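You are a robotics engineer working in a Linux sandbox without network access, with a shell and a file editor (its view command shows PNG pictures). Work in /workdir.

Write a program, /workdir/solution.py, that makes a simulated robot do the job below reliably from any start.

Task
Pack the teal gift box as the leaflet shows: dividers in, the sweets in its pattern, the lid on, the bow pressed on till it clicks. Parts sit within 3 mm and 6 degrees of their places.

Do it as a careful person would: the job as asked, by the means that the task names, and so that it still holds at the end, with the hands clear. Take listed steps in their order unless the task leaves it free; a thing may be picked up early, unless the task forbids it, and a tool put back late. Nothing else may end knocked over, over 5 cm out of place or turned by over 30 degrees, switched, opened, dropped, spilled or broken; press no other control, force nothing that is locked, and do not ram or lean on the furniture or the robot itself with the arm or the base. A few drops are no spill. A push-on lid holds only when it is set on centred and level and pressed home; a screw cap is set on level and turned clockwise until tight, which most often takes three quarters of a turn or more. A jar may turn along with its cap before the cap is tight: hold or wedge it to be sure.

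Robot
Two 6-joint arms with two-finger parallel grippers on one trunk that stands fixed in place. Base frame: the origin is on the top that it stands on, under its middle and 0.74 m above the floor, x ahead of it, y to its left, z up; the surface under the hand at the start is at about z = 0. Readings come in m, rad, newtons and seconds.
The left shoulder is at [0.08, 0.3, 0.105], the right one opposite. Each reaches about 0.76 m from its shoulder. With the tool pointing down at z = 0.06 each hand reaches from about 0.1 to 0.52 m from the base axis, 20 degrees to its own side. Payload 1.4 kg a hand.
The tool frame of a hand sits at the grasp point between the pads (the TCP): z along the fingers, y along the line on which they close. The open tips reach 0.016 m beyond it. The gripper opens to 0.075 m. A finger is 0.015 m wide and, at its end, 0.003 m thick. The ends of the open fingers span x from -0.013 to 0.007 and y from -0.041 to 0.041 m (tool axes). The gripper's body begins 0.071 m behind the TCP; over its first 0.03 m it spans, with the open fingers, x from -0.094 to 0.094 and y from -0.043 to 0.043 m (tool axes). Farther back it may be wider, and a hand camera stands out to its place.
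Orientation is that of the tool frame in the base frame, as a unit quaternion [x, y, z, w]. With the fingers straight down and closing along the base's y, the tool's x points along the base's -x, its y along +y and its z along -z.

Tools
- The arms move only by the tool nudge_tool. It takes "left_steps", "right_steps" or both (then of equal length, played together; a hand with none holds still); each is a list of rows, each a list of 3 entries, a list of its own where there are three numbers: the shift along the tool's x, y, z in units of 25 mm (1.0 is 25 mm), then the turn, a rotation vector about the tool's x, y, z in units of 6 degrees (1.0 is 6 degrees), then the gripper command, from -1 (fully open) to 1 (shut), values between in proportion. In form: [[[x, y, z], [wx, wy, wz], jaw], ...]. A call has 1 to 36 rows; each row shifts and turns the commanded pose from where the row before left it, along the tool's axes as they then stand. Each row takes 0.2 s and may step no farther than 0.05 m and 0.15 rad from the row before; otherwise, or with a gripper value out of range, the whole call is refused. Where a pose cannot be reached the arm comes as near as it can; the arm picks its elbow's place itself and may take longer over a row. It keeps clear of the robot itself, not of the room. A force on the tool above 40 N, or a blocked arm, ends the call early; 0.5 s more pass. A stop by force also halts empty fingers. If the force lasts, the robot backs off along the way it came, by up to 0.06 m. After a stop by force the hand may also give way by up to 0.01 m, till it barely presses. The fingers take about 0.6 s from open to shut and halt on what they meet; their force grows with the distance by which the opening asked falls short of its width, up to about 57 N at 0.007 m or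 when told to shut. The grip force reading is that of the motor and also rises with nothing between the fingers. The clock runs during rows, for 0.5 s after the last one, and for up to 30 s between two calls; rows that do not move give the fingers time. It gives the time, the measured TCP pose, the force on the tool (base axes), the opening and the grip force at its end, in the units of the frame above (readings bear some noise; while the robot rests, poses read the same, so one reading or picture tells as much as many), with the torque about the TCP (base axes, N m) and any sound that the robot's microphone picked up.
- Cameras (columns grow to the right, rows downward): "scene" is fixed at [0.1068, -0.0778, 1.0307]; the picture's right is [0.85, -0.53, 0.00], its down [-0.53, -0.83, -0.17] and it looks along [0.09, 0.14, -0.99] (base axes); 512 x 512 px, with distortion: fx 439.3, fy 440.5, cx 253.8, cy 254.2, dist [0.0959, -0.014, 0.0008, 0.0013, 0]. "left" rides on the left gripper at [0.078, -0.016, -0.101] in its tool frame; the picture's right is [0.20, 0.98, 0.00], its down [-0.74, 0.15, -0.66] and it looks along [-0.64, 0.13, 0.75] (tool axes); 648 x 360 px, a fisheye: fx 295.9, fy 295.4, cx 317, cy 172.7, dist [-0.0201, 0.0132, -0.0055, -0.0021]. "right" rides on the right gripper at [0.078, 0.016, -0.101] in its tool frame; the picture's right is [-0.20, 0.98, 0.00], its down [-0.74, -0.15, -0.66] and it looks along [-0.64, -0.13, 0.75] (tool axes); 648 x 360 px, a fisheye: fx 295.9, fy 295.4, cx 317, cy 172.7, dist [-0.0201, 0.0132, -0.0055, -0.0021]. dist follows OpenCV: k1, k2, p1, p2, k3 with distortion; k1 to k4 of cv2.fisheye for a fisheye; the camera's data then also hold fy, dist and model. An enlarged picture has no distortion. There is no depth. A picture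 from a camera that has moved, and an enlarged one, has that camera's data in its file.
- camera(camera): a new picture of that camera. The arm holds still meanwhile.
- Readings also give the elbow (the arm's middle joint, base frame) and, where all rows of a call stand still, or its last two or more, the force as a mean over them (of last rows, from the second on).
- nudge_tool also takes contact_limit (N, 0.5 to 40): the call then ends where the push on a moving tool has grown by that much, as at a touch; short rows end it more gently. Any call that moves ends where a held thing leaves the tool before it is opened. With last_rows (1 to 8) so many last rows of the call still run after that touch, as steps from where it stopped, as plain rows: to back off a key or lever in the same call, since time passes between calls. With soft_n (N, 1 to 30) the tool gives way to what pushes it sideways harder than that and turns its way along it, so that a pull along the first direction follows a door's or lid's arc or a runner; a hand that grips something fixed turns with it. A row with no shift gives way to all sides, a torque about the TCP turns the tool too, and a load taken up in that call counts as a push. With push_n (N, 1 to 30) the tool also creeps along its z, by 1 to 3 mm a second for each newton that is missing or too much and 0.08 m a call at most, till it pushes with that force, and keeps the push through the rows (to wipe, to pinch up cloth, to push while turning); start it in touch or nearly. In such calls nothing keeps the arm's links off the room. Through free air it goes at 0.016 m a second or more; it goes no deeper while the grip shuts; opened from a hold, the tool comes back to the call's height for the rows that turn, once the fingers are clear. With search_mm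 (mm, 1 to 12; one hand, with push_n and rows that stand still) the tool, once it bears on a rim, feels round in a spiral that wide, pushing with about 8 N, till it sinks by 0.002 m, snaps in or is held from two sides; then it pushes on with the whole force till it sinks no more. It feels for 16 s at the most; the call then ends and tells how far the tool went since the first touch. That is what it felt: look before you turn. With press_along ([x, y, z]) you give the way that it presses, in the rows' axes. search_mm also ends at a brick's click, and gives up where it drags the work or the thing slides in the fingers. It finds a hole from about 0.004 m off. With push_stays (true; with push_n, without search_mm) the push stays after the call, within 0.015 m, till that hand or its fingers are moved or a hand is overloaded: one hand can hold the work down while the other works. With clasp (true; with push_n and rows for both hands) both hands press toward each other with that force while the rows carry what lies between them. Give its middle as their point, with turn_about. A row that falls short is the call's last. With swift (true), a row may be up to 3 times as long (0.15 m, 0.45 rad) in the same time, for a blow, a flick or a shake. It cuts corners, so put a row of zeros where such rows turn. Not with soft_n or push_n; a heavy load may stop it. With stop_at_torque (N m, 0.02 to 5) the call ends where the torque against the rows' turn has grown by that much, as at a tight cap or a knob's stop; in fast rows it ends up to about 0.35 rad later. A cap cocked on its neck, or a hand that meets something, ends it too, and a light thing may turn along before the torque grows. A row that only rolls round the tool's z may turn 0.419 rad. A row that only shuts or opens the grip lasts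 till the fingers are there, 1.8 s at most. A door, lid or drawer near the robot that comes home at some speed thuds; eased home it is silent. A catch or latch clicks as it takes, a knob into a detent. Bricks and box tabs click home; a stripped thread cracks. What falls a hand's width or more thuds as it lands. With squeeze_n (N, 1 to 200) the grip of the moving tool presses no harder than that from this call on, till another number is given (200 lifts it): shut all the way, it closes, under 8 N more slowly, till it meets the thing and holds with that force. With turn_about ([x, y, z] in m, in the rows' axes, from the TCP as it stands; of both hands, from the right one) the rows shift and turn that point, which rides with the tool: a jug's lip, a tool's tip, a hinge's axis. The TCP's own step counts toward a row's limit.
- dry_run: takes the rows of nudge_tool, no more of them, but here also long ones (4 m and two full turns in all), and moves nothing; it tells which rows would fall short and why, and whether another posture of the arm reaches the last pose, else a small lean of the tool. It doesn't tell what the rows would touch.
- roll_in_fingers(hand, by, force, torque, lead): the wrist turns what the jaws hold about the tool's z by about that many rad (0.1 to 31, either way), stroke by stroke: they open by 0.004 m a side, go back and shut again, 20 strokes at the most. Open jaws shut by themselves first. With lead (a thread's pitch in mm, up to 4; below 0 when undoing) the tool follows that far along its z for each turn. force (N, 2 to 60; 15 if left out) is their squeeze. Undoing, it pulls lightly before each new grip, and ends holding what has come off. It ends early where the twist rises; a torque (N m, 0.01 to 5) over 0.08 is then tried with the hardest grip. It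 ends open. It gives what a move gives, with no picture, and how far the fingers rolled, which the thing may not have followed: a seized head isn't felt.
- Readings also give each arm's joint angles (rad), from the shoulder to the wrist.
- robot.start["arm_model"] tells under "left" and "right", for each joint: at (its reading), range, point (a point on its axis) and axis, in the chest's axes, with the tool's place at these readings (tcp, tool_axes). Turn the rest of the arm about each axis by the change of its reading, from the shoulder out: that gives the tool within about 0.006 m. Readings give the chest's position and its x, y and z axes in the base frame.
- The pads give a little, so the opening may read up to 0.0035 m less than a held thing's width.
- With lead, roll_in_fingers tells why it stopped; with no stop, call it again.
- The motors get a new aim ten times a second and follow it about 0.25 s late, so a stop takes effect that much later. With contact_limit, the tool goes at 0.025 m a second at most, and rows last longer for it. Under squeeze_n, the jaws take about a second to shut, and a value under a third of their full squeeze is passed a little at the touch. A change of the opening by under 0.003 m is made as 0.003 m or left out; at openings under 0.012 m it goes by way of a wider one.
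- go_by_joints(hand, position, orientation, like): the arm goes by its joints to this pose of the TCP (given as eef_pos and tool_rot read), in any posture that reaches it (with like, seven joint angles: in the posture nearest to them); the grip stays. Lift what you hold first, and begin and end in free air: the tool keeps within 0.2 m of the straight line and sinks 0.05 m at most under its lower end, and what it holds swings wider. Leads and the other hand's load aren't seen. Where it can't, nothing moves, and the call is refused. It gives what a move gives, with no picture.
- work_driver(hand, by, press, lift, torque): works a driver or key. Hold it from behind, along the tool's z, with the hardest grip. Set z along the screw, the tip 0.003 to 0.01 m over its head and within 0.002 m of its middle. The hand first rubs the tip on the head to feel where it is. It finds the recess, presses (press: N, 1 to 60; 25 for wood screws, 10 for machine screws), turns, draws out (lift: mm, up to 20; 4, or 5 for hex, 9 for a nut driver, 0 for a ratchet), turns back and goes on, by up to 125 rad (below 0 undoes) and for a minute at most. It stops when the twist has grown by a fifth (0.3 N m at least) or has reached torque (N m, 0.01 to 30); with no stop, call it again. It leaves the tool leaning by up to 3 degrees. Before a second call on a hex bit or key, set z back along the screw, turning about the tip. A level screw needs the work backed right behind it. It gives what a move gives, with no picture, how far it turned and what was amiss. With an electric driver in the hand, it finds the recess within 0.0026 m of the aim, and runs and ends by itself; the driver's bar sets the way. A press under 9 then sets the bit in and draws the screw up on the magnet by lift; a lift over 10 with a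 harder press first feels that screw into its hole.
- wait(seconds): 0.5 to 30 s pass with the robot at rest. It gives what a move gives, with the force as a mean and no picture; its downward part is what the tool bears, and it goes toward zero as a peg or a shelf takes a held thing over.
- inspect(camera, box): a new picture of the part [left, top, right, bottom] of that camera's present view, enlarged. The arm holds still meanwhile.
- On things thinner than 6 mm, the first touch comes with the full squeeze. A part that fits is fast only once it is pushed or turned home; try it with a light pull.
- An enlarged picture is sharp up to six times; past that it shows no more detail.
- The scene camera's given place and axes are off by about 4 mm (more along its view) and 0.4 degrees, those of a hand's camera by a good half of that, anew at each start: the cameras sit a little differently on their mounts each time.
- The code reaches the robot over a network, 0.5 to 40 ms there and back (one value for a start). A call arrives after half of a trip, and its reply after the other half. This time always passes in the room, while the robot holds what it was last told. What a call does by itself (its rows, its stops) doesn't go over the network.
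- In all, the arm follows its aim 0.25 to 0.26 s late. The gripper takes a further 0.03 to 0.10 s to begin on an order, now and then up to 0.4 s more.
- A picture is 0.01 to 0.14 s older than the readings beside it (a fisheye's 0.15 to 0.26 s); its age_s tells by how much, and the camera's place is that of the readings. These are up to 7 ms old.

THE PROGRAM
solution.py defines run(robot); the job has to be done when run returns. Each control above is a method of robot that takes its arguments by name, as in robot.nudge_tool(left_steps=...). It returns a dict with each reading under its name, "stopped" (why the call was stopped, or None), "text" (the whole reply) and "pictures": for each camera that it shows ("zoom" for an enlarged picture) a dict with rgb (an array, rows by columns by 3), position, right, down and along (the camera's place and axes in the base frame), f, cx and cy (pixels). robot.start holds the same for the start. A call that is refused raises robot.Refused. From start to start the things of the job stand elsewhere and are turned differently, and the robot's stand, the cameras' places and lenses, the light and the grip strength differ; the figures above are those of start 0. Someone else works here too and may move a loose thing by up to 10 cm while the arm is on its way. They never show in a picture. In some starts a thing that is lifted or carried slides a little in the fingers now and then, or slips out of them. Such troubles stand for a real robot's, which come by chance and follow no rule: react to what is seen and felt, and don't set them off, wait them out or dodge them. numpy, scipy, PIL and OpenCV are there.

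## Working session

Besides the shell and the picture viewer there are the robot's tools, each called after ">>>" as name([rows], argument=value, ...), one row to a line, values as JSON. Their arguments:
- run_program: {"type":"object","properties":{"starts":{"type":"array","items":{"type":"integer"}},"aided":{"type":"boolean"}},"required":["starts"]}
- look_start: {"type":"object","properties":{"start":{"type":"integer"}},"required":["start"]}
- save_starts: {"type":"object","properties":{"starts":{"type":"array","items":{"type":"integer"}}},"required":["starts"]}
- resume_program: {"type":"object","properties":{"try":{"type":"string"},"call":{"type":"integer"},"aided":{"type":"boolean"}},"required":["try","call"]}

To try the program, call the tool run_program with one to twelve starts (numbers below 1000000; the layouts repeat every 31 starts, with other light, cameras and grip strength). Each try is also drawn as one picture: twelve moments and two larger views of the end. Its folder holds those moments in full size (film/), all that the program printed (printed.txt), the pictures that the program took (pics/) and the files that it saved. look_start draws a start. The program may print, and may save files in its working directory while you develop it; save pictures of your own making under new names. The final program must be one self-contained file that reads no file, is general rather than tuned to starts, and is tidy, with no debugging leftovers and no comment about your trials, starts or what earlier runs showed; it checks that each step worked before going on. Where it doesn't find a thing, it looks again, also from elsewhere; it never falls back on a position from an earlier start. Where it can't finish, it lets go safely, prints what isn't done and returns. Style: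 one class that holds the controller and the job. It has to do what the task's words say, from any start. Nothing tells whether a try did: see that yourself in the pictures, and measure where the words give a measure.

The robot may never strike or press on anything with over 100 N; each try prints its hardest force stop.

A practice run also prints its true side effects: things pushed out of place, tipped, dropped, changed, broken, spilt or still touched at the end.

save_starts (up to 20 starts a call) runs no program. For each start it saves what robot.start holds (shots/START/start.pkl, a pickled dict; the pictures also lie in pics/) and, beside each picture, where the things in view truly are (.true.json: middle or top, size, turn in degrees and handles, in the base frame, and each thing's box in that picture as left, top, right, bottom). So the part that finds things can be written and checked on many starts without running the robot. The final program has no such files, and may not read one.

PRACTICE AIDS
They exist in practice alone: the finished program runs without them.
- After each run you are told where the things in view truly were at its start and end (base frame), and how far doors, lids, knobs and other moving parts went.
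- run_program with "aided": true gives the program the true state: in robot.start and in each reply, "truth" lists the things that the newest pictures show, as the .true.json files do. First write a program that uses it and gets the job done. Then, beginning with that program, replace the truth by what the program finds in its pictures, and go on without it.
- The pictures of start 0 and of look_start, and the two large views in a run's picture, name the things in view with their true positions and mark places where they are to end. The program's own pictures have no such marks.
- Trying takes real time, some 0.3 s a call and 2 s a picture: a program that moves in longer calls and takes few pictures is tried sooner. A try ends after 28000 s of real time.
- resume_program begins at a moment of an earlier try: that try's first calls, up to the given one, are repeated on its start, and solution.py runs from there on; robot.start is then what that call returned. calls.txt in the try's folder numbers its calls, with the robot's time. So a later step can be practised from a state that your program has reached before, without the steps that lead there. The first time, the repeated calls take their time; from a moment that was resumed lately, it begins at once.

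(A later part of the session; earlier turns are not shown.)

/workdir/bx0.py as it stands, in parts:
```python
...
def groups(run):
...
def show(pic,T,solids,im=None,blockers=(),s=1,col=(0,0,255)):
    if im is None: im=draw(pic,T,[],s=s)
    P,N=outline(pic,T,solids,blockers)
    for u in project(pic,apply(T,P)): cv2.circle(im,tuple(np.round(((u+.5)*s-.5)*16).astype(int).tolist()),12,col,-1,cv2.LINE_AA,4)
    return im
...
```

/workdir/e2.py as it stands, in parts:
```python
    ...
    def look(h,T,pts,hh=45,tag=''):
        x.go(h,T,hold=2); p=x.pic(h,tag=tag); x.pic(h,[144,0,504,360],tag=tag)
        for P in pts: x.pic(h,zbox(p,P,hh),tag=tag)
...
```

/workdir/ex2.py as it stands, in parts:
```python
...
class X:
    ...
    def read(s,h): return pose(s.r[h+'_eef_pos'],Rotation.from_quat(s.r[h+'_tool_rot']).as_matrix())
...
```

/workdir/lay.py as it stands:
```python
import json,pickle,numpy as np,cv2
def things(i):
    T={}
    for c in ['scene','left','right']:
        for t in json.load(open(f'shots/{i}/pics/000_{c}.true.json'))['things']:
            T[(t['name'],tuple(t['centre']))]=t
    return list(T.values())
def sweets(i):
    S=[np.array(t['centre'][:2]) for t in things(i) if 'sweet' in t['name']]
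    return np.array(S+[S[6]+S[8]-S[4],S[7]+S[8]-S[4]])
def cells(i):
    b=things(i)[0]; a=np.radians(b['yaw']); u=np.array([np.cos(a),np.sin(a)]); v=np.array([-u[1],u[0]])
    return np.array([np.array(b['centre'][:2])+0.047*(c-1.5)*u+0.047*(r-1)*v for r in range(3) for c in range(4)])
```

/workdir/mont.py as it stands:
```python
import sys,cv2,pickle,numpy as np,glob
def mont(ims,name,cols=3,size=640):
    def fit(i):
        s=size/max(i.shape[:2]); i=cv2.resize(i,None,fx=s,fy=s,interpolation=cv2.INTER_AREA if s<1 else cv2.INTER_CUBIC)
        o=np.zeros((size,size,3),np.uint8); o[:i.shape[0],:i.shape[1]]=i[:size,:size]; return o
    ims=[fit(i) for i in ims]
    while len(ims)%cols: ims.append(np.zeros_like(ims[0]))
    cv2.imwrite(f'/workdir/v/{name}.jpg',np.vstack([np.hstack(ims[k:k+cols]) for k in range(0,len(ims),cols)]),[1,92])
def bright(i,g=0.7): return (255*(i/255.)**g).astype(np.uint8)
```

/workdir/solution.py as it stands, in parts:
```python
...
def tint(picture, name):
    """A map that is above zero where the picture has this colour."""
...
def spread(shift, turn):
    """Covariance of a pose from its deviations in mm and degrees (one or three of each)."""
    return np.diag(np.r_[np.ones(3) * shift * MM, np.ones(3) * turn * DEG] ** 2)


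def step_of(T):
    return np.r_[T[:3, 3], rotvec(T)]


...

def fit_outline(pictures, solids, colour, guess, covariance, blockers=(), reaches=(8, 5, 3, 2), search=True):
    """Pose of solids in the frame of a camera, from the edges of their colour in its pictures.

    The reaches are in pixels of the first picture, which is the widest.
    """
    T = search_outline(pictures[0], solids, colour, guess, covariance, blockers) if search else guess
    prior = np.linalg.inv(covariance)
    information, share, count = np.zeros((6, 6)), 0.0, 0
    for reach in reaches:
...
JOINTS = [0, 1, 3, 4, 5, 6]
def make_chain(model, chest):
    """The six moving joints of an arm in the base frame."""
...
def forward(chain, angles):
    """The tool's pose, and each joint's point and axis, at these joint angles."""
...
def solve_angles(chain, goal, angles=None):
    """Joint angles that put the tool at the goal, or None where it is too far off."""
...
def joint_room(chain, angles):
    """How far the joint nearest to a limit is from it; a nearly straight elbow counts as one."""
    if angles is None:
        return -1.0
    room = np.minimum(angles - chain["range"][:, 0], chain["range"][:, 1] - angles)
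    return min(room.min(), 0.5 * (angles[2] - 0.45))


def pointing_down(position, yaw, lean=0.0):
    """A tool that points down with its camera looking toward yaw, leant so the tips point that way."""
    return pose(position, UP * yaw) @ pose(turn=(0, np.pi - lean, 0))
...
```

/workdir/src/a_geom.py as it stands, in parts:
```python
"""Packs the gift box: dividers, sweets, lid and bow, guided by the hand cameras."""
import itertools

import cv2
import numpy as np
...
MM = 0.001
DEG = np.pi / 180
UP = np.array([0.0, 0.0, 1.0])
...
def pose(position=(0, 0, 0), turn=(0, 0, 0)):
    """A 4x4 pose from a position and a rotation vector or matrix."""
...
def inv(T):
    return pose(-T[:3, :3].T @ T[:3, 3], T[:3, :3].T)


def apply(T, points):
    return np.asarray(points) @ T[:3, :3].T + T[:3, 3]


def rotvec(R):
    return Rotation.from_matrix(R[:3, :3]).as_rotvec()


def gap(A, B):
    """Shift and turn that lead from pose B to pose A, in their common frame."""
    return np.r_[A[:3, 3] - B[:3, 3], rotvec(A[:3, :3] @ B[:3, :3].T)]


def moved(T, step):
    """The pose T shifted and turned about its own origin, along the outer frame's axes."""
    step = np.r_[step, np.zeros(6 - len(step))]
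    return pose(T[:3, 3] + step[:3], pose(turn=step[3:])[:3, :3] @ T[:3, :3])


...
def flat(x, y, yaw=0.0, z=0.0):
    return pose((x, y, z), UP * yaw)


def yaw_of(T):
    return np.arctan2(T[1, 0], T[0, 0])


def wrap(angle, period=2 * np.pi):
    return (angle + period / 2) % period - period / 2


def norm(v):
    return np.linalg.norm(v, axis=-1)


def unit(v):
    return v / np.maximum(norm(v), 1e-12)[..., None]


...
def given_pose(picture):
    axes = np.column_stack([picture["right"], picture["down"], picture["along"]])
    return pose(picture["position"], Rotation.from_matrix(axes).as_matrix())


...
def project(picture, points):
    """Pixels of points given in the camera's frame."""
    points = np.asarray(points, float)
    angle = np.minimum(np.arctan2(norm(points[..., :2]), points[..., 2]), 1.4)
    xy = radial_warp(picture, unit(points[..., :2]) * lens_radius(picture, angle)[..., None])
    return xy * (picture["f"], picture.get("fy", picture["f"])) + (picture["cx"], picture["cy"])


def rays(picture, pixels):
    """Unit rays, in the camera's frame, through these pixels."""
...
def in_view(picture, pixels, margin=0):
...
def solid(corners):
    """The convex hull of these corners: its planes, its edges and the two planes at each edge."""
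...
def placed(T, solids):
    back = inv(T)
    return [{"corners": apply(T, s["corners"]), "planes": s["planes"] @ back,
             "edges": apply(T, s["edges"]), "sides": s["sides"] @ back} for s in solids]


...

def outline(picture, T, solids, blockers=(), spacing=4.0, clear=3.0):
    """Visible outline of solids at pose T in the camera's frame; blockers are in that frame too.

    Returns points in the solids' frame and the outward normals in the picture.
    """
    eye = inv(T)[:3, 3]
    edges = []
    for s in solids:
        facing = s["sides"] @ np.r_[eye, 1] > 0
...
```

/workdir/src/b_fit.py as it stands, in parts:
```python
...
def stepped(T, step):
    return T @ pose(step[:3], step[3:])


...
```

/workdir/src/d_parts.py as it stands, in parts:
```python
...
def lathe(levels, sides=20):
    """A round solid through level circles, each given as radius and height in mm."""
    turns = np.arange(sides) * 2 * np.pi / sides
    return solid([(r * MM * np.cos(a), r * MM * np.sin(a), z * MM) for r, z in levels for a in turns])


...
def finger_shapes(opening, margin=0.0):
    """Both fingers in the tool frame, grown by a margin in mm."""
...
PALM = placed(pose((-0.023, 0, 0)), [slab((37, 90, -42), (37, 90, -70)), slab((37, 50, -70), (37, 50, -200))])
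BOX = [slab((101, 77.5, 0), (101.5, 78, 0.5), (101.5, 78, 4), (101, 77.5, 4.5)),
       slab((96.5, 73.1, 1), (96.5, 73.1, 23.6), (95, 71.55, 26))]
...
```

View /workdir/v/a.jpg

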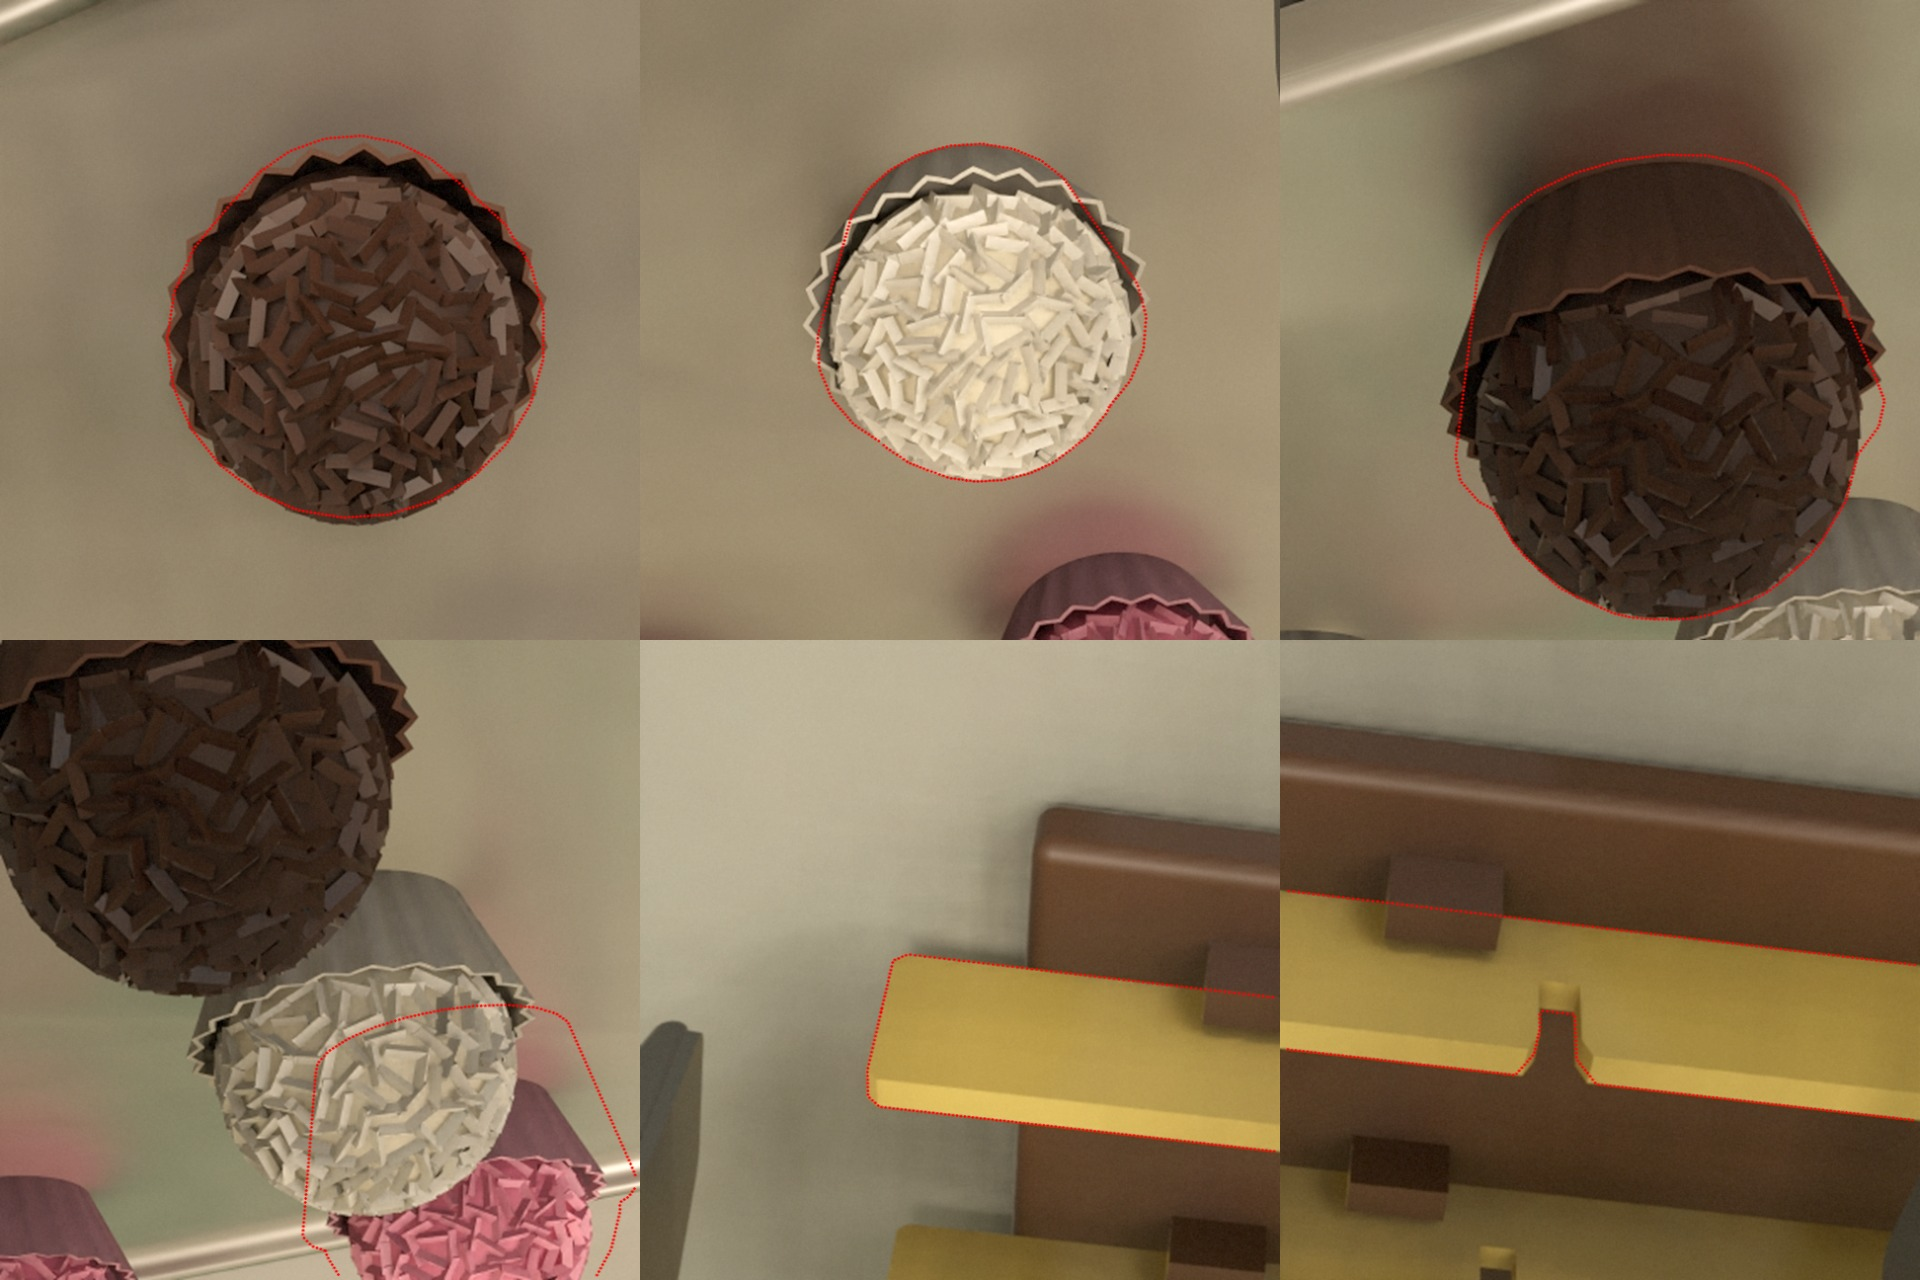

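```bash
cd /workdir; cat > t11.py <<'E'
exec(open('bx0.py').read());exec(open('src/c_kin.py').read());exec(open('src/d_parts.py').read())
from mont import *
G=groups('005_start2')[1]
def sweet(x):
    R,zc,rb,rt,zt,sq=x
    return [lathe([(R*np.cos(a),zc+R*sq*np.sin(a)) for a in np.radians([-20,0,15,30,45,60,75,86])],24),lathe([(rb,0),(rt,zt)],24)]
views=[]
for g,k,c,uv in((G[7],2,(.324,-.228),(360,340)),(G[8],2,(.324,-.228),(385,400)),(G[7],3,(.384,-.218),(335,320))):
    p=g[k][2];rgb=cv2.GaussianBlur(p['rgb'].astype(np.float32),(0,0),1.5)
    gr=np.hypot(*[norm(cv2.Sobel(np.log(rgb+20),-1,*d))/8 for d in((1,0),(0,1))])
    m=(gr>0.018).astype(np.uint8)
    if k==2 and g is G[8]: m=(rgb[...,1]<27).astype(np.uint8)|((gr>0.03)&(rgb[...,1]<45))
    m=ndimage.binary_fill_holes(cv2.morphologyEx(m,cv2.MORPH_CLOSE,np.ones((7,7))));lab,n=ndimage.label(cv2.morphologyEx(m.astype(np.uint8),cv2.MORPH_OPEN,np.ones((9,9))))
    m=lab==lab[uv[1],uv[0]]
    sd=(ndimage.distance_transform_edt(~m)-ndimage.distance_transform_edt(m)).astype(np.float32)+(0 if g is G[8] else 2.5)
    T0=inv(given_pose(p))@flat(*c,0,.004);T0[:3,3]+=rays(p,np.array(uv))*norm(apply(T0,[0,0,.013]))-apply(T0,[0,0,.013])
    views.append((p,sd,T0,m))
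ang=np.arange(72)*np.pi/36
def sil(p,T,S):
    c=project(p,apply(T,[0,0,.015]));best=np.zeros(72)
    for s in S:
        h=ConvexHull(project(p,apply(T,s['corners']))-c).equations;d=np.c_[np.cos(ang),np.sin(ang)]@h[:,:2].T
        best=np.maximum(best,np.where(d>1e-9,-h[:,2]/np.maximum(d,1e-9),1e9).min(1))
    return c+best[:,None]*np.c_[np.cos(ang),np.sin(ang)]
def poses(v): return [stepped(T,np.r_[v[6+5*i:9+5*i]*MM,v[9+5*i:11+5*i]*DEG,0]) for i,(_,_,T,_) in enumerate(views)]
def res(v):
    S=sweet(v[:6]);out=[ndimage.map_coordinates(sd,sil(p,T,S)[:,::-1].T,order=1) for (p,sd,_,_),T in zip(views,poses(v))]
    return np.r_[np.concatenate(out)/2,(v[3]-15.9)/.03,(v[1]+v[0]*v[5]-29)/.3,v[6:]/np.tile([8,8,8,.7,.7],3)]
s=optimize.least_squares(res,np.r_[14.5,14.5,12,15.9,13,1,np.zeros(15)],loss='soft_l1',diff_step=None,x_scale=1);print(s.x)
ims=[]
for (p,sd,_,m),T in zip(views,poses(s.x)): ims.append(show(p,T,sweet(s.x[:6])))
mont(ims,'a',3,640)
E
python t11.py
```

```text
[14.64 14.62 11.74 16.35 12.82  1.06  0.33 -0.15  0.23 -0.14 -0.1  -0.06  0.16  0.04 -0.04 -0.22  0.32  0.4  -0.32 -0.12 -0.08]
```

View /workdir/v/a.jpg

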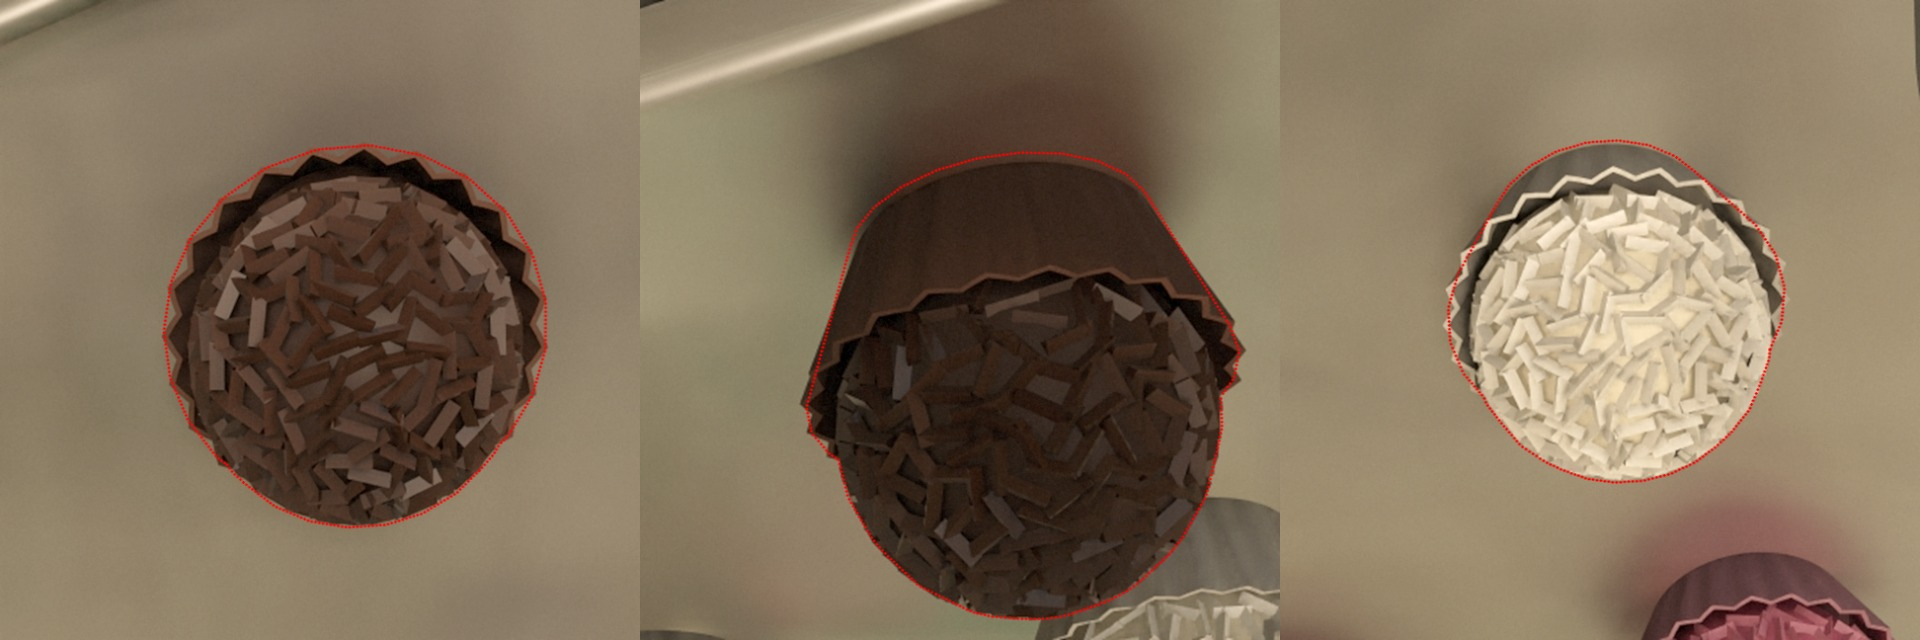

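```bash
cd /workdir; cat >> src/d_parts.py <<'E'
SWEET = [lathe([(14.5 * np.cos(a), 14.9 + 14.6 * np.sin(a)) for a in np.radians([-20, 0, 18, 36, 54, 70, 85])]),
         lathe([(11.7, 0.2), (16.2, 12.4)])]
E
python - <<'E'
s=open('/workdir/src/a_geom.py').read()
s=s.replace("import itertools\n","import itertools\nfrom types import SimpleNamespace\n")
open('/workdir/src/a_geom.py','w').write(s)
E
cat > src/e_find.py <<'E'


# ---------------------------------------------------------------- finding things anywhere on the table

TABLE = (np.array([-0.05, -0.65]), np.array([0.62, 0.70]))


def top_view(picture, camera, height, cell, bounds=TABLE):
    """The picture laid flat on a level plane: rows run along y, columns along x."""
    xs, ys = (np.arange(low, high, cell) for low, high in zip(*bounds))
    points = np.stack(np.broadcast_arrays(xs[None], ys[:, None], height), -1)
    local = apply(inv(camera), points)
    pixels = project(picture, local).astype(np.float32)
    seen = in_view(picture, pixels, 2) & (local[..., 2] > 0.3 * norm(local))
    rgb = cv2.remap(picture["rgb"], pixels, None, cv2.INTER_LINEAR, borderMode=cv2.BORDER_REPLICATE)
    return {"rgb": rgb, "seen": seen, "points": points, "cell": cell}


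def stencil(view, yaw, half_length, half_width, size):
    """A square mask that shows a rectangle of this size in mm, turned by yaw."""
    steps = np.arange(-size, size + 1) * view["cell"] / MM
    x, y = np.meshgrid(steps, steps)
    along, across = x * np.cos(yaw) + y * np.sin(yaw), y * np.cos(yaw) - x * np.sin(yaw)
    inside = np.minimum(half_length - np.abs(along), half_width - np.abs(across))
    return np.clip(inside * MM / view["cell"] + 0.5, 0, 1).astype(np.float32)


def find_box(picture, camera):
    """The pose at which the box's rim best suits the teal in the picture, and how well."""
    view = top_view(picture, camera, 0.015, 3 * MM)
    teal = ((tint(view, "teal") > 0) & view["seen"]).astype(np.float32)
    best = (0.0, None)
    for yaw in np.arange(0, np.pi, 3 * DEG):
        inner, outer, around = (stencil(view, yaw, 99 + k, 75.5 + k, 50) for k in (-10, 0, 12))
        rim, ring = outer - inner, around - outer
        score = cv2.filter2D(teal, -1, rim / rim.sum() - ring / ring.sum(), borderType=cv2.BORDER_CONSTANT)
        spot = np.unravel_index(score.argmax(), score.shape)
        if score[spot] > best[0]:
            best = (score[spot], flat(*view["points"][spot][:2], yaw))
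    return best
E
cat > src/f_robot.py <<'E'


# ---------------------------------------------------------------- the controller and the job

HANDS = ("left", "right")
FULL_OPENING = 0.075
DEAD_BAND = np.array([6.5, 10.3, 7.5, 7.5, 6.3, 6.3]) * 1e-3
DITHER = np.array([9, 12, -11, 7.5, 5, 9]) * 1e-3
TRAVEL_HEIGHT = 0.095
SLOTS = {"left": slice(0, 30), "right": slice(30, 60), "scene": slice(60, 66),
         "box": slice(66, 72), "part": slice(72, 78)}
ARM_ERRORS = np.array([[0.03, 0.02, 0.02, 0.03, 0.03, 0.035],
                       [0.0, 0.03, 0.03, 0.15, 0.15, 0.15],
                       [0.001, 0.001, 0.0015, 0.006, 0.006, 0.0],
                       [0.0012, 0.0012, 0.0012, 0.007, 0.007, 0.005],
                       [0.002, 0.002, 0.002, 0.005, 0.005, 0.005]])
OFFSET, SAG, BASE, LOCAL, MOUNT = range(5)


class GiftBoxPacker:
    """Moves the arms, keeps track of where things truly are, and packs the box.

    The arms are not where they read. One Kalman filter therefore estimates each arm's errors
    (joint offsets, sag, its base, a rest that holds near the last look only, its camera's mount)
    together with the scene camera, the box and the part that is being worked on.
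    """

    def __init__(self, robot):
        self.robot, self.reading = robot, robot.start
        chest = pose(self.reading["chest position"], np.array(self.reading["chest axes"]).T)
        self.arms = {}
        for hand in HANDS:
            self.arms[hand] = arm = SimpleNamespace(
                chain=make_chain(self.reading["arm_model"][hand], chest), jaw=-1.0,
                mount=inv(self.read_pose(hand)) @ given_pose(self.reading["pictures"][hand]))
            self.rebase(hand)
            arm.looked_from = arm.aim
        self.state = np.zeros(78)
        self.covariance = np.diag(np.r_[np.tile(ARM_ERRORS.ravel(), 2), np.zeros(18)] ** 2)
        self.anchors = {}
        self.assume("scene", given_pose(self.reading["pictures"]["scene"]), spread((4, 4, 8), 0.4))
        self.assume("box", np.eye(4), spread(1, 1))
        self.assume("part", np.eye(4), spread(1, 1))
        self.holder, self.part_shape = None, ()

    # ------------------------------------------------------------ where things are

    def read_pose(self, hand):
        turn = Rotation.from_quat(self.reading[hand + "_tool_rot"]).as_matrix()
        return pose(self.reading[hand + "_eef_pos"], turn)

    def read_angles(self, hand):
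        coarse = np.array(self.reading[hand + "_joint angles"])[JOINTS]
        fine = solve_angles(self.arms[hand].chain, self.read_pose(hand), coarse)
        return coarse if fine is None else fine

    def opening(self, hand):
        return self.reading[hand + "_opening"]

    def kinship(self, hand, angles):
        """How much of the error that the last look found still holds at these joint angles."""
        return np.exp(-(norm(angles - self.arms[hand].looked_from) / 0.9) ** 2)

    def tool(self, hand, angles=None, state=None):
        """The true pose of the tool at these joint readings (the present ones if left out)."""
        chain = self.arms[hand].chain
        angles = self.read_angles(hand) if angles is None else angles
        errors = (self.state if state is None else state)[SLOTS[hand]].reshape(5, 6)
        T, points, axes = forward(chain, angles)
        lever = -np.cross(axes, apply(T, (-0.03, 0, -0.08)) - points)[:, 2]
        T = forward(chain, angles + errors[OFFSET] + errors[SAG] * lever)[0]
        foot = pose(chain["points"][0])
        return moved(stepped(foot, errors[BASE]) @ inv(foot) @ T, errors[LOCAL] * self.kinship(hand, angles))

    def mount(self, hand, state=None):
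        return stepped(self.arms[hand].mount, (self.state if state is None else state)[SLOTS[hand]][24:])

    def estimate(self, slot, state=None):
        """The pose of the scene camera, the box or the part; a held part's is in its tool's frame."""
        return stepped(self.anchors[slot], (self.state if state is None else state)[SLOTS[slot]])

    def camera(self, name, angles=None, state=None):
        if name == "scene":
            return self.estimate("scene", state)
        return self.tool(name, angles, state) @ self.mount(name, state)

    def assume(self, slot, T, covariance):
        """Starts the estimate of a pose anew."""
        index = SLOTS[slot]
        self.anchors[slot], self.state[index] = T, 0
        self.covariance[index], self.covariance[:, index] = 0, 0
        self.covariance[index, index] = covariance

    def doubt(self, slot, covariance):
        self.covariance[SLOTS[slot], SLOTS[slot]] += covariance

    def angles_for(self, hand, goal):
        """Joint readings at which the tool is truly at the goal, or None if that is out of reach."""
        chain = self.arms[hand].chain
        angles = solve_angles(chain, goal)
        for _ in range(3):
            if joint_room(chain, angles) < -0.15:
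                return None
            aim = forward(chain, angles)[0] @ inv(self.tool(hand, angles)) @ goal
            angles = solve_angles(chain, aim, angles)
        return angles if joint_room(chain, angles) > 0.025 else None

    # ------------------------------------------------------------ looking

    def picture(self, name, box=None):
        reply = self.robot.camera(camera=name) if box is None else self.robot.inspect(camera=name, box=box)
        picture = dict(reply["pictures"][name if box is None else "zoom"])
        picture["cx"], picture["cy"] = picture["cx"] - 0.5, picture["cy"] - 0.5
        if name in HANDS:
            self.carry_errors_over(name)
        return picture

    def enlarged(self, name, point, radius):
        """An enlarged picture of what lies within this radius of a point in the base frame."""
        lens = self.robot.start["pictures"][name]
        size = np.array(lens["rgb"].shape[1::-1])
        local = apply(inv(self.camera(name)), point)
        half = int(np.clip(lens["f"] * radius / norm(local), size[0] / 12, size[1] / 2))
        middle = np.clip(project(lens, local), half, size - half).astype(int)
        return self.picture(name, np.r_[middle - half, middle + half].tolist())

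    def carry_errors_over(self, hand):
        """Lets the local part of an arm's error fade with the way gone since its last look."""
        angles = self.read_angles(hand)
        if np.array_equal(angles, self.arms[hand].looked_from):
            return
        kept = self.kinship(hand, angles)
        index = slice(SLOTS[hand].start + 18, SLOTS[hand].start + 24)
        self.state[index] *= kept
        self.covariance[index] *= kept
        self.covariance[:, index] *= kept
        self.covariance[index, index] += (1 - kept ** 2) * np.diag(ARM_ERRORS[LOCAL] ** 2) + spread(0.6, 0.15)
        self.arms[hand].looked_from = angles

    def blockers(self, name, part=False):
        """What hides the view of a hand's camera, in that camera's frame."""
        if name == "scene":
            return []
        solids = finger_shapes(self.opening(name), 1.5) + PALM
        if part and self.holder == name:
            solids = solids + placed(self.estimate("part"), self.part_shape)
        return placed(inv(self.mount(name)), solids)

    def measure(self, seen, pictures, solids, colour, blockers, least=0.55, floor=(0.15, 0.1)):
        """Fits solids whose pose in the camera is seen(state), and takes a good fit into the filter.

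        The floor is the part of the fit's error, in mm and degrees, that no count of edges removes.
        """
        guess = seen(self.state)
        slopes = np.column_stack([step_of(inv(guess) @ seen(self.state + 1e-5 * e))
                                  for e in np.eye(len(self.state))]) / 1e-5
        prior = slopes @ self.covariance @ slopes.T + spread(0.01, 0.005)
        fit = fit_outline(pictures, solids, colour, guess, 2 * prior, blockers)
        self.note("fit", fit=fit, guess=guess, prior=prior, colour=colour, pictures=pictures, solids=solids, blockers=blockers)  #dev
        if fit["share"] < least or fit["count"] < 15:
            return False
        noise = np.linalg.inv(fit["information"] + 1e-6 * np.linalg.inv(prior)) + spread(*floor)
        innovation = step_of(inv(guess) @ fit["pose"])
        innovation += np.linalg.inv(fit["information"] + 1e-6 * np.linalg.inv(prior)) @ np.linalg.solve(2 * prior, innovation)
        weights = np.linalg.inv(prior + noise)
        if innovation @ weights @ innovation > 60:
            self.note("surprise", value=innovation @ weights @ innovation)  #dev
            return False
        target = stepped(guess, prior @ weights @ innovation)
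        for _ in range(2):
            miss = step_of(inv(seen(self.state)) @ target)
            self.state += self.covariance @ slopes.T @ np.linalg.solve(prior, miss)
        self.covariance -= self.covariance @ slopes.T @ weights @ slopes @ self.covariance
        return True

    def sight(self, name, pictures, slot, solids, colour, **options):
        """Measures the box or the part in pictures that this camera has just taken."""
        angles = self.read_angles(name) if name in HANDS else None

        def seen(state):
            if slot == "part" and self.holder == name:
                return inv(self.mount(name, state)) @ self.estimate(slot, state)
            return inv(self.camera(name, angles, state)) @ self.estimate(slot, state)

        return self.measure(seen, pictures, solids, colour, self.blockers(name, slot != "part"), **options)

    def sight_fingers(self, hand, picture):
        """Finds how the camera sits on its hand from the outline of the fingers."""
        return self.measure(lambda state: inv(self.mount(hand, state)), [picture],
                            finger_shapes(self.opening(hand)), "dark",
                            placed(inv(self.mount(hand)), PALM), least=0.4)

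    # ------------------------------------------------------------ moving

    def rebase(self, hand):
        """Takes the present reading for the commanded pose."""
        arm = self.arms[hand]
        arm.aim = self.read_angles(hand)
        arm.command = forward(arm.chain, arm.aim)[0]

    def play(self, paths, **options):
        """Plays joint paths, given by hand, as rows; tells whether they ran to their end."""
        rows = {hand: self.rows_for(hand, path) for hand, path in paths.items()}
        count = max(len(steps) for steps in rows.values())
        for hand, steps in rows.items():
            steps += [[[0, 0, 0], [0, 0, 0], self.arms[hand].jaw]] * (count - len(steps))
        for first in range(0, count, 36):
            self.reading = self.robot.nudge_tool(
                **{hand + "_steps": steps[first:first + 36] for hand, steps in rows.items()}, **options)
            if self.reading["stopped"] or "out of reach" in self.reading["text"]:
                self.note("stopped", text=self.reading["text"][:400])  #dev
                for hand in paths:
                    self.rebase(hand)
                return False
        return True

    def rows_for(self, hand, path):
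        arm, rows = self.arms[hand], []
        for angles in path:
            step = gap(forward(arm.chain, angles)[0], arm.command)
            parts = int(max(norm(step[:3]) / 0.04, norm(step[3:]) / 0.125, np.abs(angles - arm.aim).max() / 0.25)) + 1
            for between in np.linspace(arm.aim, angles, parts + 1)[1:]:
                T = forward(arm.chain, between)[0]
                step = step_of(inv(arm.command) @ T)
                rows.append([(step[:3] / 0.025).tolist(), (step[3:] / (6 * DEG)).tolist(), arm.jaw])
                arm.command = T
            arm.aim = angles
        return rows

    def sweep(self, hand, start, end, pace):
        """A joint path that swings the tool about the arm's foot and keeps what it holds level."""
        chain = self.arms[hand].chain
        A, B = forward(chain, start)[0], forward(chain, end)[0]
        foot, swing = chain["points"][0], (end[0] - start[0]) * chain["axes"][0, 2]
        turn = swing + (end[5] - start[5]) * chain["axes"][5, 2]
        turn += wrap(yaw_of(B @ inv(A)) - turn)
        tip = rotvec(inv(A) @ pose(turn=-turn * UP) @ B)
        reach = apply(pose(turn=-swing * UP), B[:3, 3] - foot) + foot - A[:3, 3]
        length = norm(reach) + abs(swing) * norm(B[:2, 3] - foot[:2])
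        count = int(max(length / pace, (abs(turn) + norm(tip)) / 0.09)) + 2
        path = [start]
        for share in 0.5 - 0.5 * np.cos(np.linspace(0, np.pi, count + 1)[1:]) ** 1:
            position = apply(pose(foot, share * swing * UP), A[:3, 3] + share * reach - foot)
            goal = pose(position, (pose(turn=share * turn * UP) @ A @ pose(turn=share * tip))[:3, :3])
            angles = solve_angles(chain, goal, path[-1])
            path.append(angles if joint_room(chain, angles) > 0.02 else start + share * (end - start))
        return path[1:-1] + [end]

    def line(self, hand, start, end, pace):
        """A straight path, commanded ahead by each joint's friction so that it stays straight."""
        chain = self.arms[hand].chain
        A, B = forward(chain, start)[0], forward(chain, end)[0]
        step = gap(B, A)
        path, last = [], start
        for share in np.linspace(0, 1, int(norm(step[:3]) / pace) + 2)[1:]:
            angles = solve_angles(chain, moved(A, share * step), last)
            last = start + share * (end - start) if angles is None else angles
            lead = DEAD_BAND * np.clip(2 * (last - start) / DEAD_BAND, -1, 1)
            path.append(np.clip(last + lead, chain["range"][:, 0] + 0.01, chain["range"][:, 1] - 0.01))
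        return path + [path[-1], end]

    def overhead(self, hand, T, height):
        """Joint angles for this pose lifted to a height, drawn toward the arm's foot if need be."""
        inward = unit(np.r_[self.arms[hand].chain["points"][0, :2] - T[:2, 3], 0])
        for pull in np.arange(0, 0.2, 0.01):
            angles = self.angles_for(hand, moved(T, UP * max(0, height - T[2, 3]) + pull * inward))
            if angles is not None:
                return angles
        return self.arms[hand].aim

    def route(self, hand, goal, height=TRAVEL_HEIGHT):
        """The joint path to a goal, by way of a clear height unless it is close by."""
        start, end = self.arms[hand].aim, self.angles_for(hand, goal)
        if end is None:
            return None
        here = self.tool(hand, start)
        step = gap(goal, here)
        stops = [start, end]
        if norm(step[:2]) > 0.025 or norm(step[3:]) > 0.3:
            stops[1:1] = [self.overhead(hand, T, height) for T in (here, goal)]
        return [angles for a, b in zip(stops, stops[1:]) if np.abs(a - b).max() > 1e-3
                for angles in self.sweep(hand, a, b, 0.024)] + [end]

    def go(self, hand, goal, height=TRAVEL_HEIGHT):
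        """Moves to a goal and shakes the joints, ever less, so that they rest free of friction."""
        path = self.route(hand, goal, height)
        if path is None:
            return False
        end = path.pop()
        shakes = [end + DITHER * size * (-1) ** k for k, size in enumerate(np.linspace(2.1, 0.7, 7))]
        done = self.play({hand: path + shakes + [end]})
        self.rebase(hand)
        return done

    def glide(self, hand, goal, pace=0.006, **options):
        """Moves in a straight line, as into or out of a tight place."""
        end = self.angles_for(hand, goal)
        return end is not None and self.play({hand: self.line(hand, self.arms[hand].aim, end, pace)}, **options)

    def set_jaw(self, hand, opening):
        self.arms[hand].jaw = float(np.clip(1 - 2 * opening / FULL_OPENING, -1, 1))

    def grip(self, hand, opening, **options):
        self.set_jaw(hand, opening)
        self.play({hand: [self.arms[hand].aim] * 2}, **options)

    def facing(self, hand, point):
        """The yaw from the arm's foot toward a point."""
        way = point[:2] - self.arms[hand].chain["points"][0, :2]
        return np.arctan2(way[1], way[0])

    def park(self, *hands):
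        """Swings these arms out to the side, clear of the work and of the scene camera's view."""
        paths = {}
        for hand in hands:
            foot = self.arms[hand].chain["points"][0]
            yaw = np.sign(foot[1]) * 95 * DEG
            goal = pointing_down((foot[0] + 0.2 * np.cos(yaw), foot[1] + 0.2 * np.sin(yaw), 0.11), yaw)
            if norm(gap(goal, self.tool(hand))[:3]) > 0.03:
                paths[hand] = self.route(hand, goal, 0.11)
        if paths:
            self.play(paths)
E
cat > src/g_job.py <<'E'

    # ------------------------------------------------------------ getting one's bearings

    def view_pose(self, hand, point, roll, height=0.09):
        """A pose within reach from which the hand's camera sees a point, or None."""
        facing = self.facing(hand, point)
        for back in np.arange(0, 0.3, 0.02):
            for lean in (0, 12 * DEG, 24 * DEG):
                yaw = facing + roll * max(0, 1 - back / 0.12)
                spot = point[:2] - back * np.array([np.cos(facing), np.sin(facing)])
                goal = pointing_down(np.r_[spot, height], yaw, lean)
                if self.angles_for(hand, goal) is not None:
                    return goal
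        return None

    def survey_box(self):
        """Finds the box with the scene camera."""
        picture = self.picture("scene")
        score, T = find_box(picture, self.camera("scene"))
        self.note("box", score=score, T=T)  #dev
        if score < 0.35:
            return False
        self.assume("box", T, spread((12, 12, 0.7), (0.1, 0.1, 3)))
        return self.sight("scene", [self.enlarged("scene", T[:3, 3], 0.16)], "box", BOX, "teal", least=0.4)

    def wide_pictures(self, hand):
        return [self.picture(hand), self.picture(hand, [144, 0, 504, 360])]

    def calibrate(self, hand):
        """Learns an arm's errors from its fingers and from views of the box."""
        for roll, opening in ((0, FULL_OPENING), (-75 * DEG, 0.03), (75 * DEG, 0.055)):
            self.set_jaw(hand, opening)
            self.go(hand, self.view_pose(hand, self.estimate("box")[:3, 3], roll))
            pictures = self.wide_pictures(hand)
            self.sight_fingers(hand, pictures[1])
            self.sight(hand, pictures, "box", BOX, "teal")
        self.park(hand)
E
cat > dev.py <<'E'


import pickle,time,traceback
np.set_printoptions(precision=1,suppress=True,linewidth=200)
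class Rec:
    def __init__(s,robot):
        s._r=robot;s.start=robot.start;s.Refused=robot.Refused;s.calls=[];s.truth={};s._keep('start',{},robot.start)
    def _keep(s,name,k,r):
        d={a:b for a,b in r.items() if a!='pictures'}
        for c,p in r.get('pictures',{}).items(): p['id']='%03d_%s'%(len(s.calls),c)
        d['pictures']={c:{a:b for a,b in p.items() if a!='rgb'} for c,p in r.get('pictures',{}).items()}
        s.calls.append((name,k,d));s.last=r
    def __getattr__(s,name):
        f=getattr(s._r,name)
        def g(**k):
            r=f(**k);s._keep(name,k,r);return r
        return g
NOTES=[];LOG=[]
def _note(self,tag,**k):
    n=len(self.robot.calls)-1;line=''
    if 'pictures' in k: k['pictures']=[p['id'] for p in k['pictures']]
    if tag=='fit':
        f=k['fit'];d=step_of(inv(k['guess'])@f['pose']);f.pop('miss',None)
        line='%s %s share %.2f n %d d %s %s sd %s'%(k['colour'],k['pictures'][0],f['share'],f['count'],d[:3]*1e3,d[3:]/DEG,np.sqrt(np.diag(k['prior']))[:3]*1e3)
        k['solids']=[s['corners'].astype(np.float32) for s in k['solids']];k['blockers']=[s['corners'].astype(np.float32) for s in k['blockers']]
    else: line=' '.join('%s=%s'%(a,('%s %s'%(b[:3,3]*1e3,rotvec(b)/DEG) if getattr(b,'shape',0)==(4,4) else round(float(b),3) if isinstance(b,(float,np.floating)) else b)) for a,b in k.items())
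    k['box']=self.estimate('box') if 'box' in self.anchors else None
    NOTES.append((n,tag,k));LOG.append('%d t%.0f %s %s'%(n,self.reading['t'],tag,line))
GiftBoxPacker.note=_note
def run(robot):
    rec=Rec(robot);t=time.time();p=None
    try:
        p=GiftBoxPacker(rec);(experiment if 'experiment' in globals() else GiftBoxPacker.pack)(p)
    except Exception: print(traceback.format_exc()[-900:]);LOG.append(traceback.format_exc())
    if not getattr(robot,'replay',0):
        pickle.dump((rec.calls,NOTES,p and p.state),open('log.pkl','wb'));open('log.txt','w').write('\n'.join(LOG)+'\n')
    print('real %.0f s cpu %.0f'%(time.time()-t,time.process_time()))
    return p
E
cat > build.py <<'E'
import sys,glob
src=''.join(open(f).read() for f in sorted(glob.glob('/workdir/src/*.py')))
if sys.argv[1:]==['final']:
    src=''.join(l for l in src.splitlines(True) if '#dev' not in l)
else:
    src+=open('/workdir/dev.py').read()+''.join(open(f).read() for f in sys.argv[1:])
compile(src,'solution.py','exec');open('/workdir/solution.py','w').write(src);print(len(src.splitlines()),'lines')
E
cat > e6.py <<'E'
def experiment(p):
    p.park('left','right')
    p.survey_box()
    for x in(.14,.42):
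        for y in(-.33,0.03,.39): p.enlarged('scene',np.array([x,y,0]),.2)
    for h in HANDS:
        p.calibrate(h);p.note('state',s=p.state[SLOTS[h]].reshape(5,6)*1e3,b=p.estimate('box'))
E
python build.py e6.py; cat > off.py <<'E'
import pickle,cv2,sys,json,glob,numpy as np
from mont import *
exec(open('/workdir/solution.py').read())
class Fake:
    replay=1
    class Refused(Exception): pass
    def __init__(s,start): s.start=start
def packer(i): return GiftBoxPacker(Rec(Fake(pickle.load(open(f'/workdir/shots/{i}/start.pkl','rb')))))
def load(run): return pickle.load(open(f'/workdir/runs/{run}/log.pkl','rb'))
def pic(run,calls,id,shift=True):
    n,c=id.split('_');p=dict(calls[int(n)][2]['pictures'][c]);p['rgb']=cv2.imread(f'/workdir/runs/{run}/pics/{id}.png')[...,::-1].copy()
    if shift: p['cx']-=.5;p['cy']-=.5
    return p
def overlay(p,T,solids,blockers=(),im=None,col=(0,0,255),s=1):
    if im is None: im=cv2.resize(bright(p['rgb'][...,::-1]),None,fx=s,fy=s,interpolation=cv2.INTER_CUBIC)
    P,N=outline(p,T,solids,blockers)
    for u in project(p,apply(T,P)): cv2.circle(im,tuple(np.round(((u+.5)*s-.5)*16).astype(int).tolist()),14,col,-1,cv2.LINE_AA,4)
    return im
def showfits(run,ns,name='a',cols=3,size=640,which=-1):
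    calls,notes,_=load(run);ims={}
    for n,tag,k in notes:
        if tag=='fit' and n in ns:
            id=k['pictures'][which];p=pic(run,calls,id);S=[solid(c) for c in k['solids']];B=[solid(c) for c in k['blockers']]
            im=overlay(p,k['guess'],S,B,ims.get(id),(255,80,0));ims[id]=overlay(p,k['fit']['pose'],S,B,im)
    for id,im in ims.items(): cv2.putText(im,id,(5,20),0,.7,(255,255,255),2)
    mont(list(ims.values()),name,cols,size)
def showpics(run,ns,name='a',cols=3,size=640):
    ims=[]
    for n in ns:
        for f in glob.glob(f'/workdir/runs/{run}/pics/{n:03d}_*.png'):
            im=bright(cv2.imread(f));cv2.putText(im,f.split('/')[-1],(5,20),0,.7,(255,255,255),2);ims.append(im)
    mont(ims,name,cols,size)
E
python - <<'E'
exec(open('/workdir/off.py').read())
import time
from lay import *
for i in range(31):
    p=packer(i);t=time.time();s,T=find_box(p.robot.start['pictures']['scene'],p.camera('scene'));b=things(i)[0]
    print(i,round(float(s),2),(T[:2,3]-b['centre'][:2])*1e3,round(wrap(yaw_of(T)/DEG-b['yaw'],180)),end=' | ')
    for h in HANDS:
        for r in(0,-1.3,1.3):
            v=p.view_pose(h,T[:3,3],r);rows=p.rows_for(h,p.route(h,v));assert max(norm(np.array([x[0] for x in rows])))<2 and max(norm(np.array([x[1] for x in rows])))<1.43
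print(time.time()-t)
E
```

```text
923 lines
0 0.86 [ 0. -2.] 0 | 1 0.84 [3. 7.] 2 | 2 0.91 [-11.   2.] 0 | 3 0.72 [-8. 12.] -2 | 4 0.82 [-8. -2.] -1 | 5 0.84 [1. 0.] 1 | 6 0.91 [ 0. -4.] 0 | 7 0.88 [-2.  0.] 1 | 8 0.88 [  5. -11.] 0 | 9 0.88 [ 0. -9.] 1 | 10 0.91 [-3. -6.] 0 | 11 0.64 [ 3. -9.] 1 | 12 0.64 [-6.  4.] -1 | 13 0.87 [ 3. -5.] -1 | 14 0.64 [-2.  0.] -1 | 15 0.37 [-2.  1.] -1 | 16 0.84 [-13.   1.] 1 | 17 0.89 [ 4. -6.] -1 | 18 0.55 [ 0. -5.] 1 | 19 0.54 [-2.  0.] 1 | 20 0.85 [0. 4.] -1 | 21 0.88 [-5.  6.] 1 | 22 0.3 [-6. -1.] -2 | 23 0.9 [-12.   7.] 1 | 24 0.54 [-9. -1.] 0 | 25 0.66 [-5.  4.] 1 | 26 0.91 [-4. 10.] 0 | 27 0.9 [ 1. -3.] 1 | 28 0.88 [-3.  0.] -1 | 29 0.86 [0. 3.] 1 | 30 0.53 [ 2. -7.] 0 | 0.522136926651001
```

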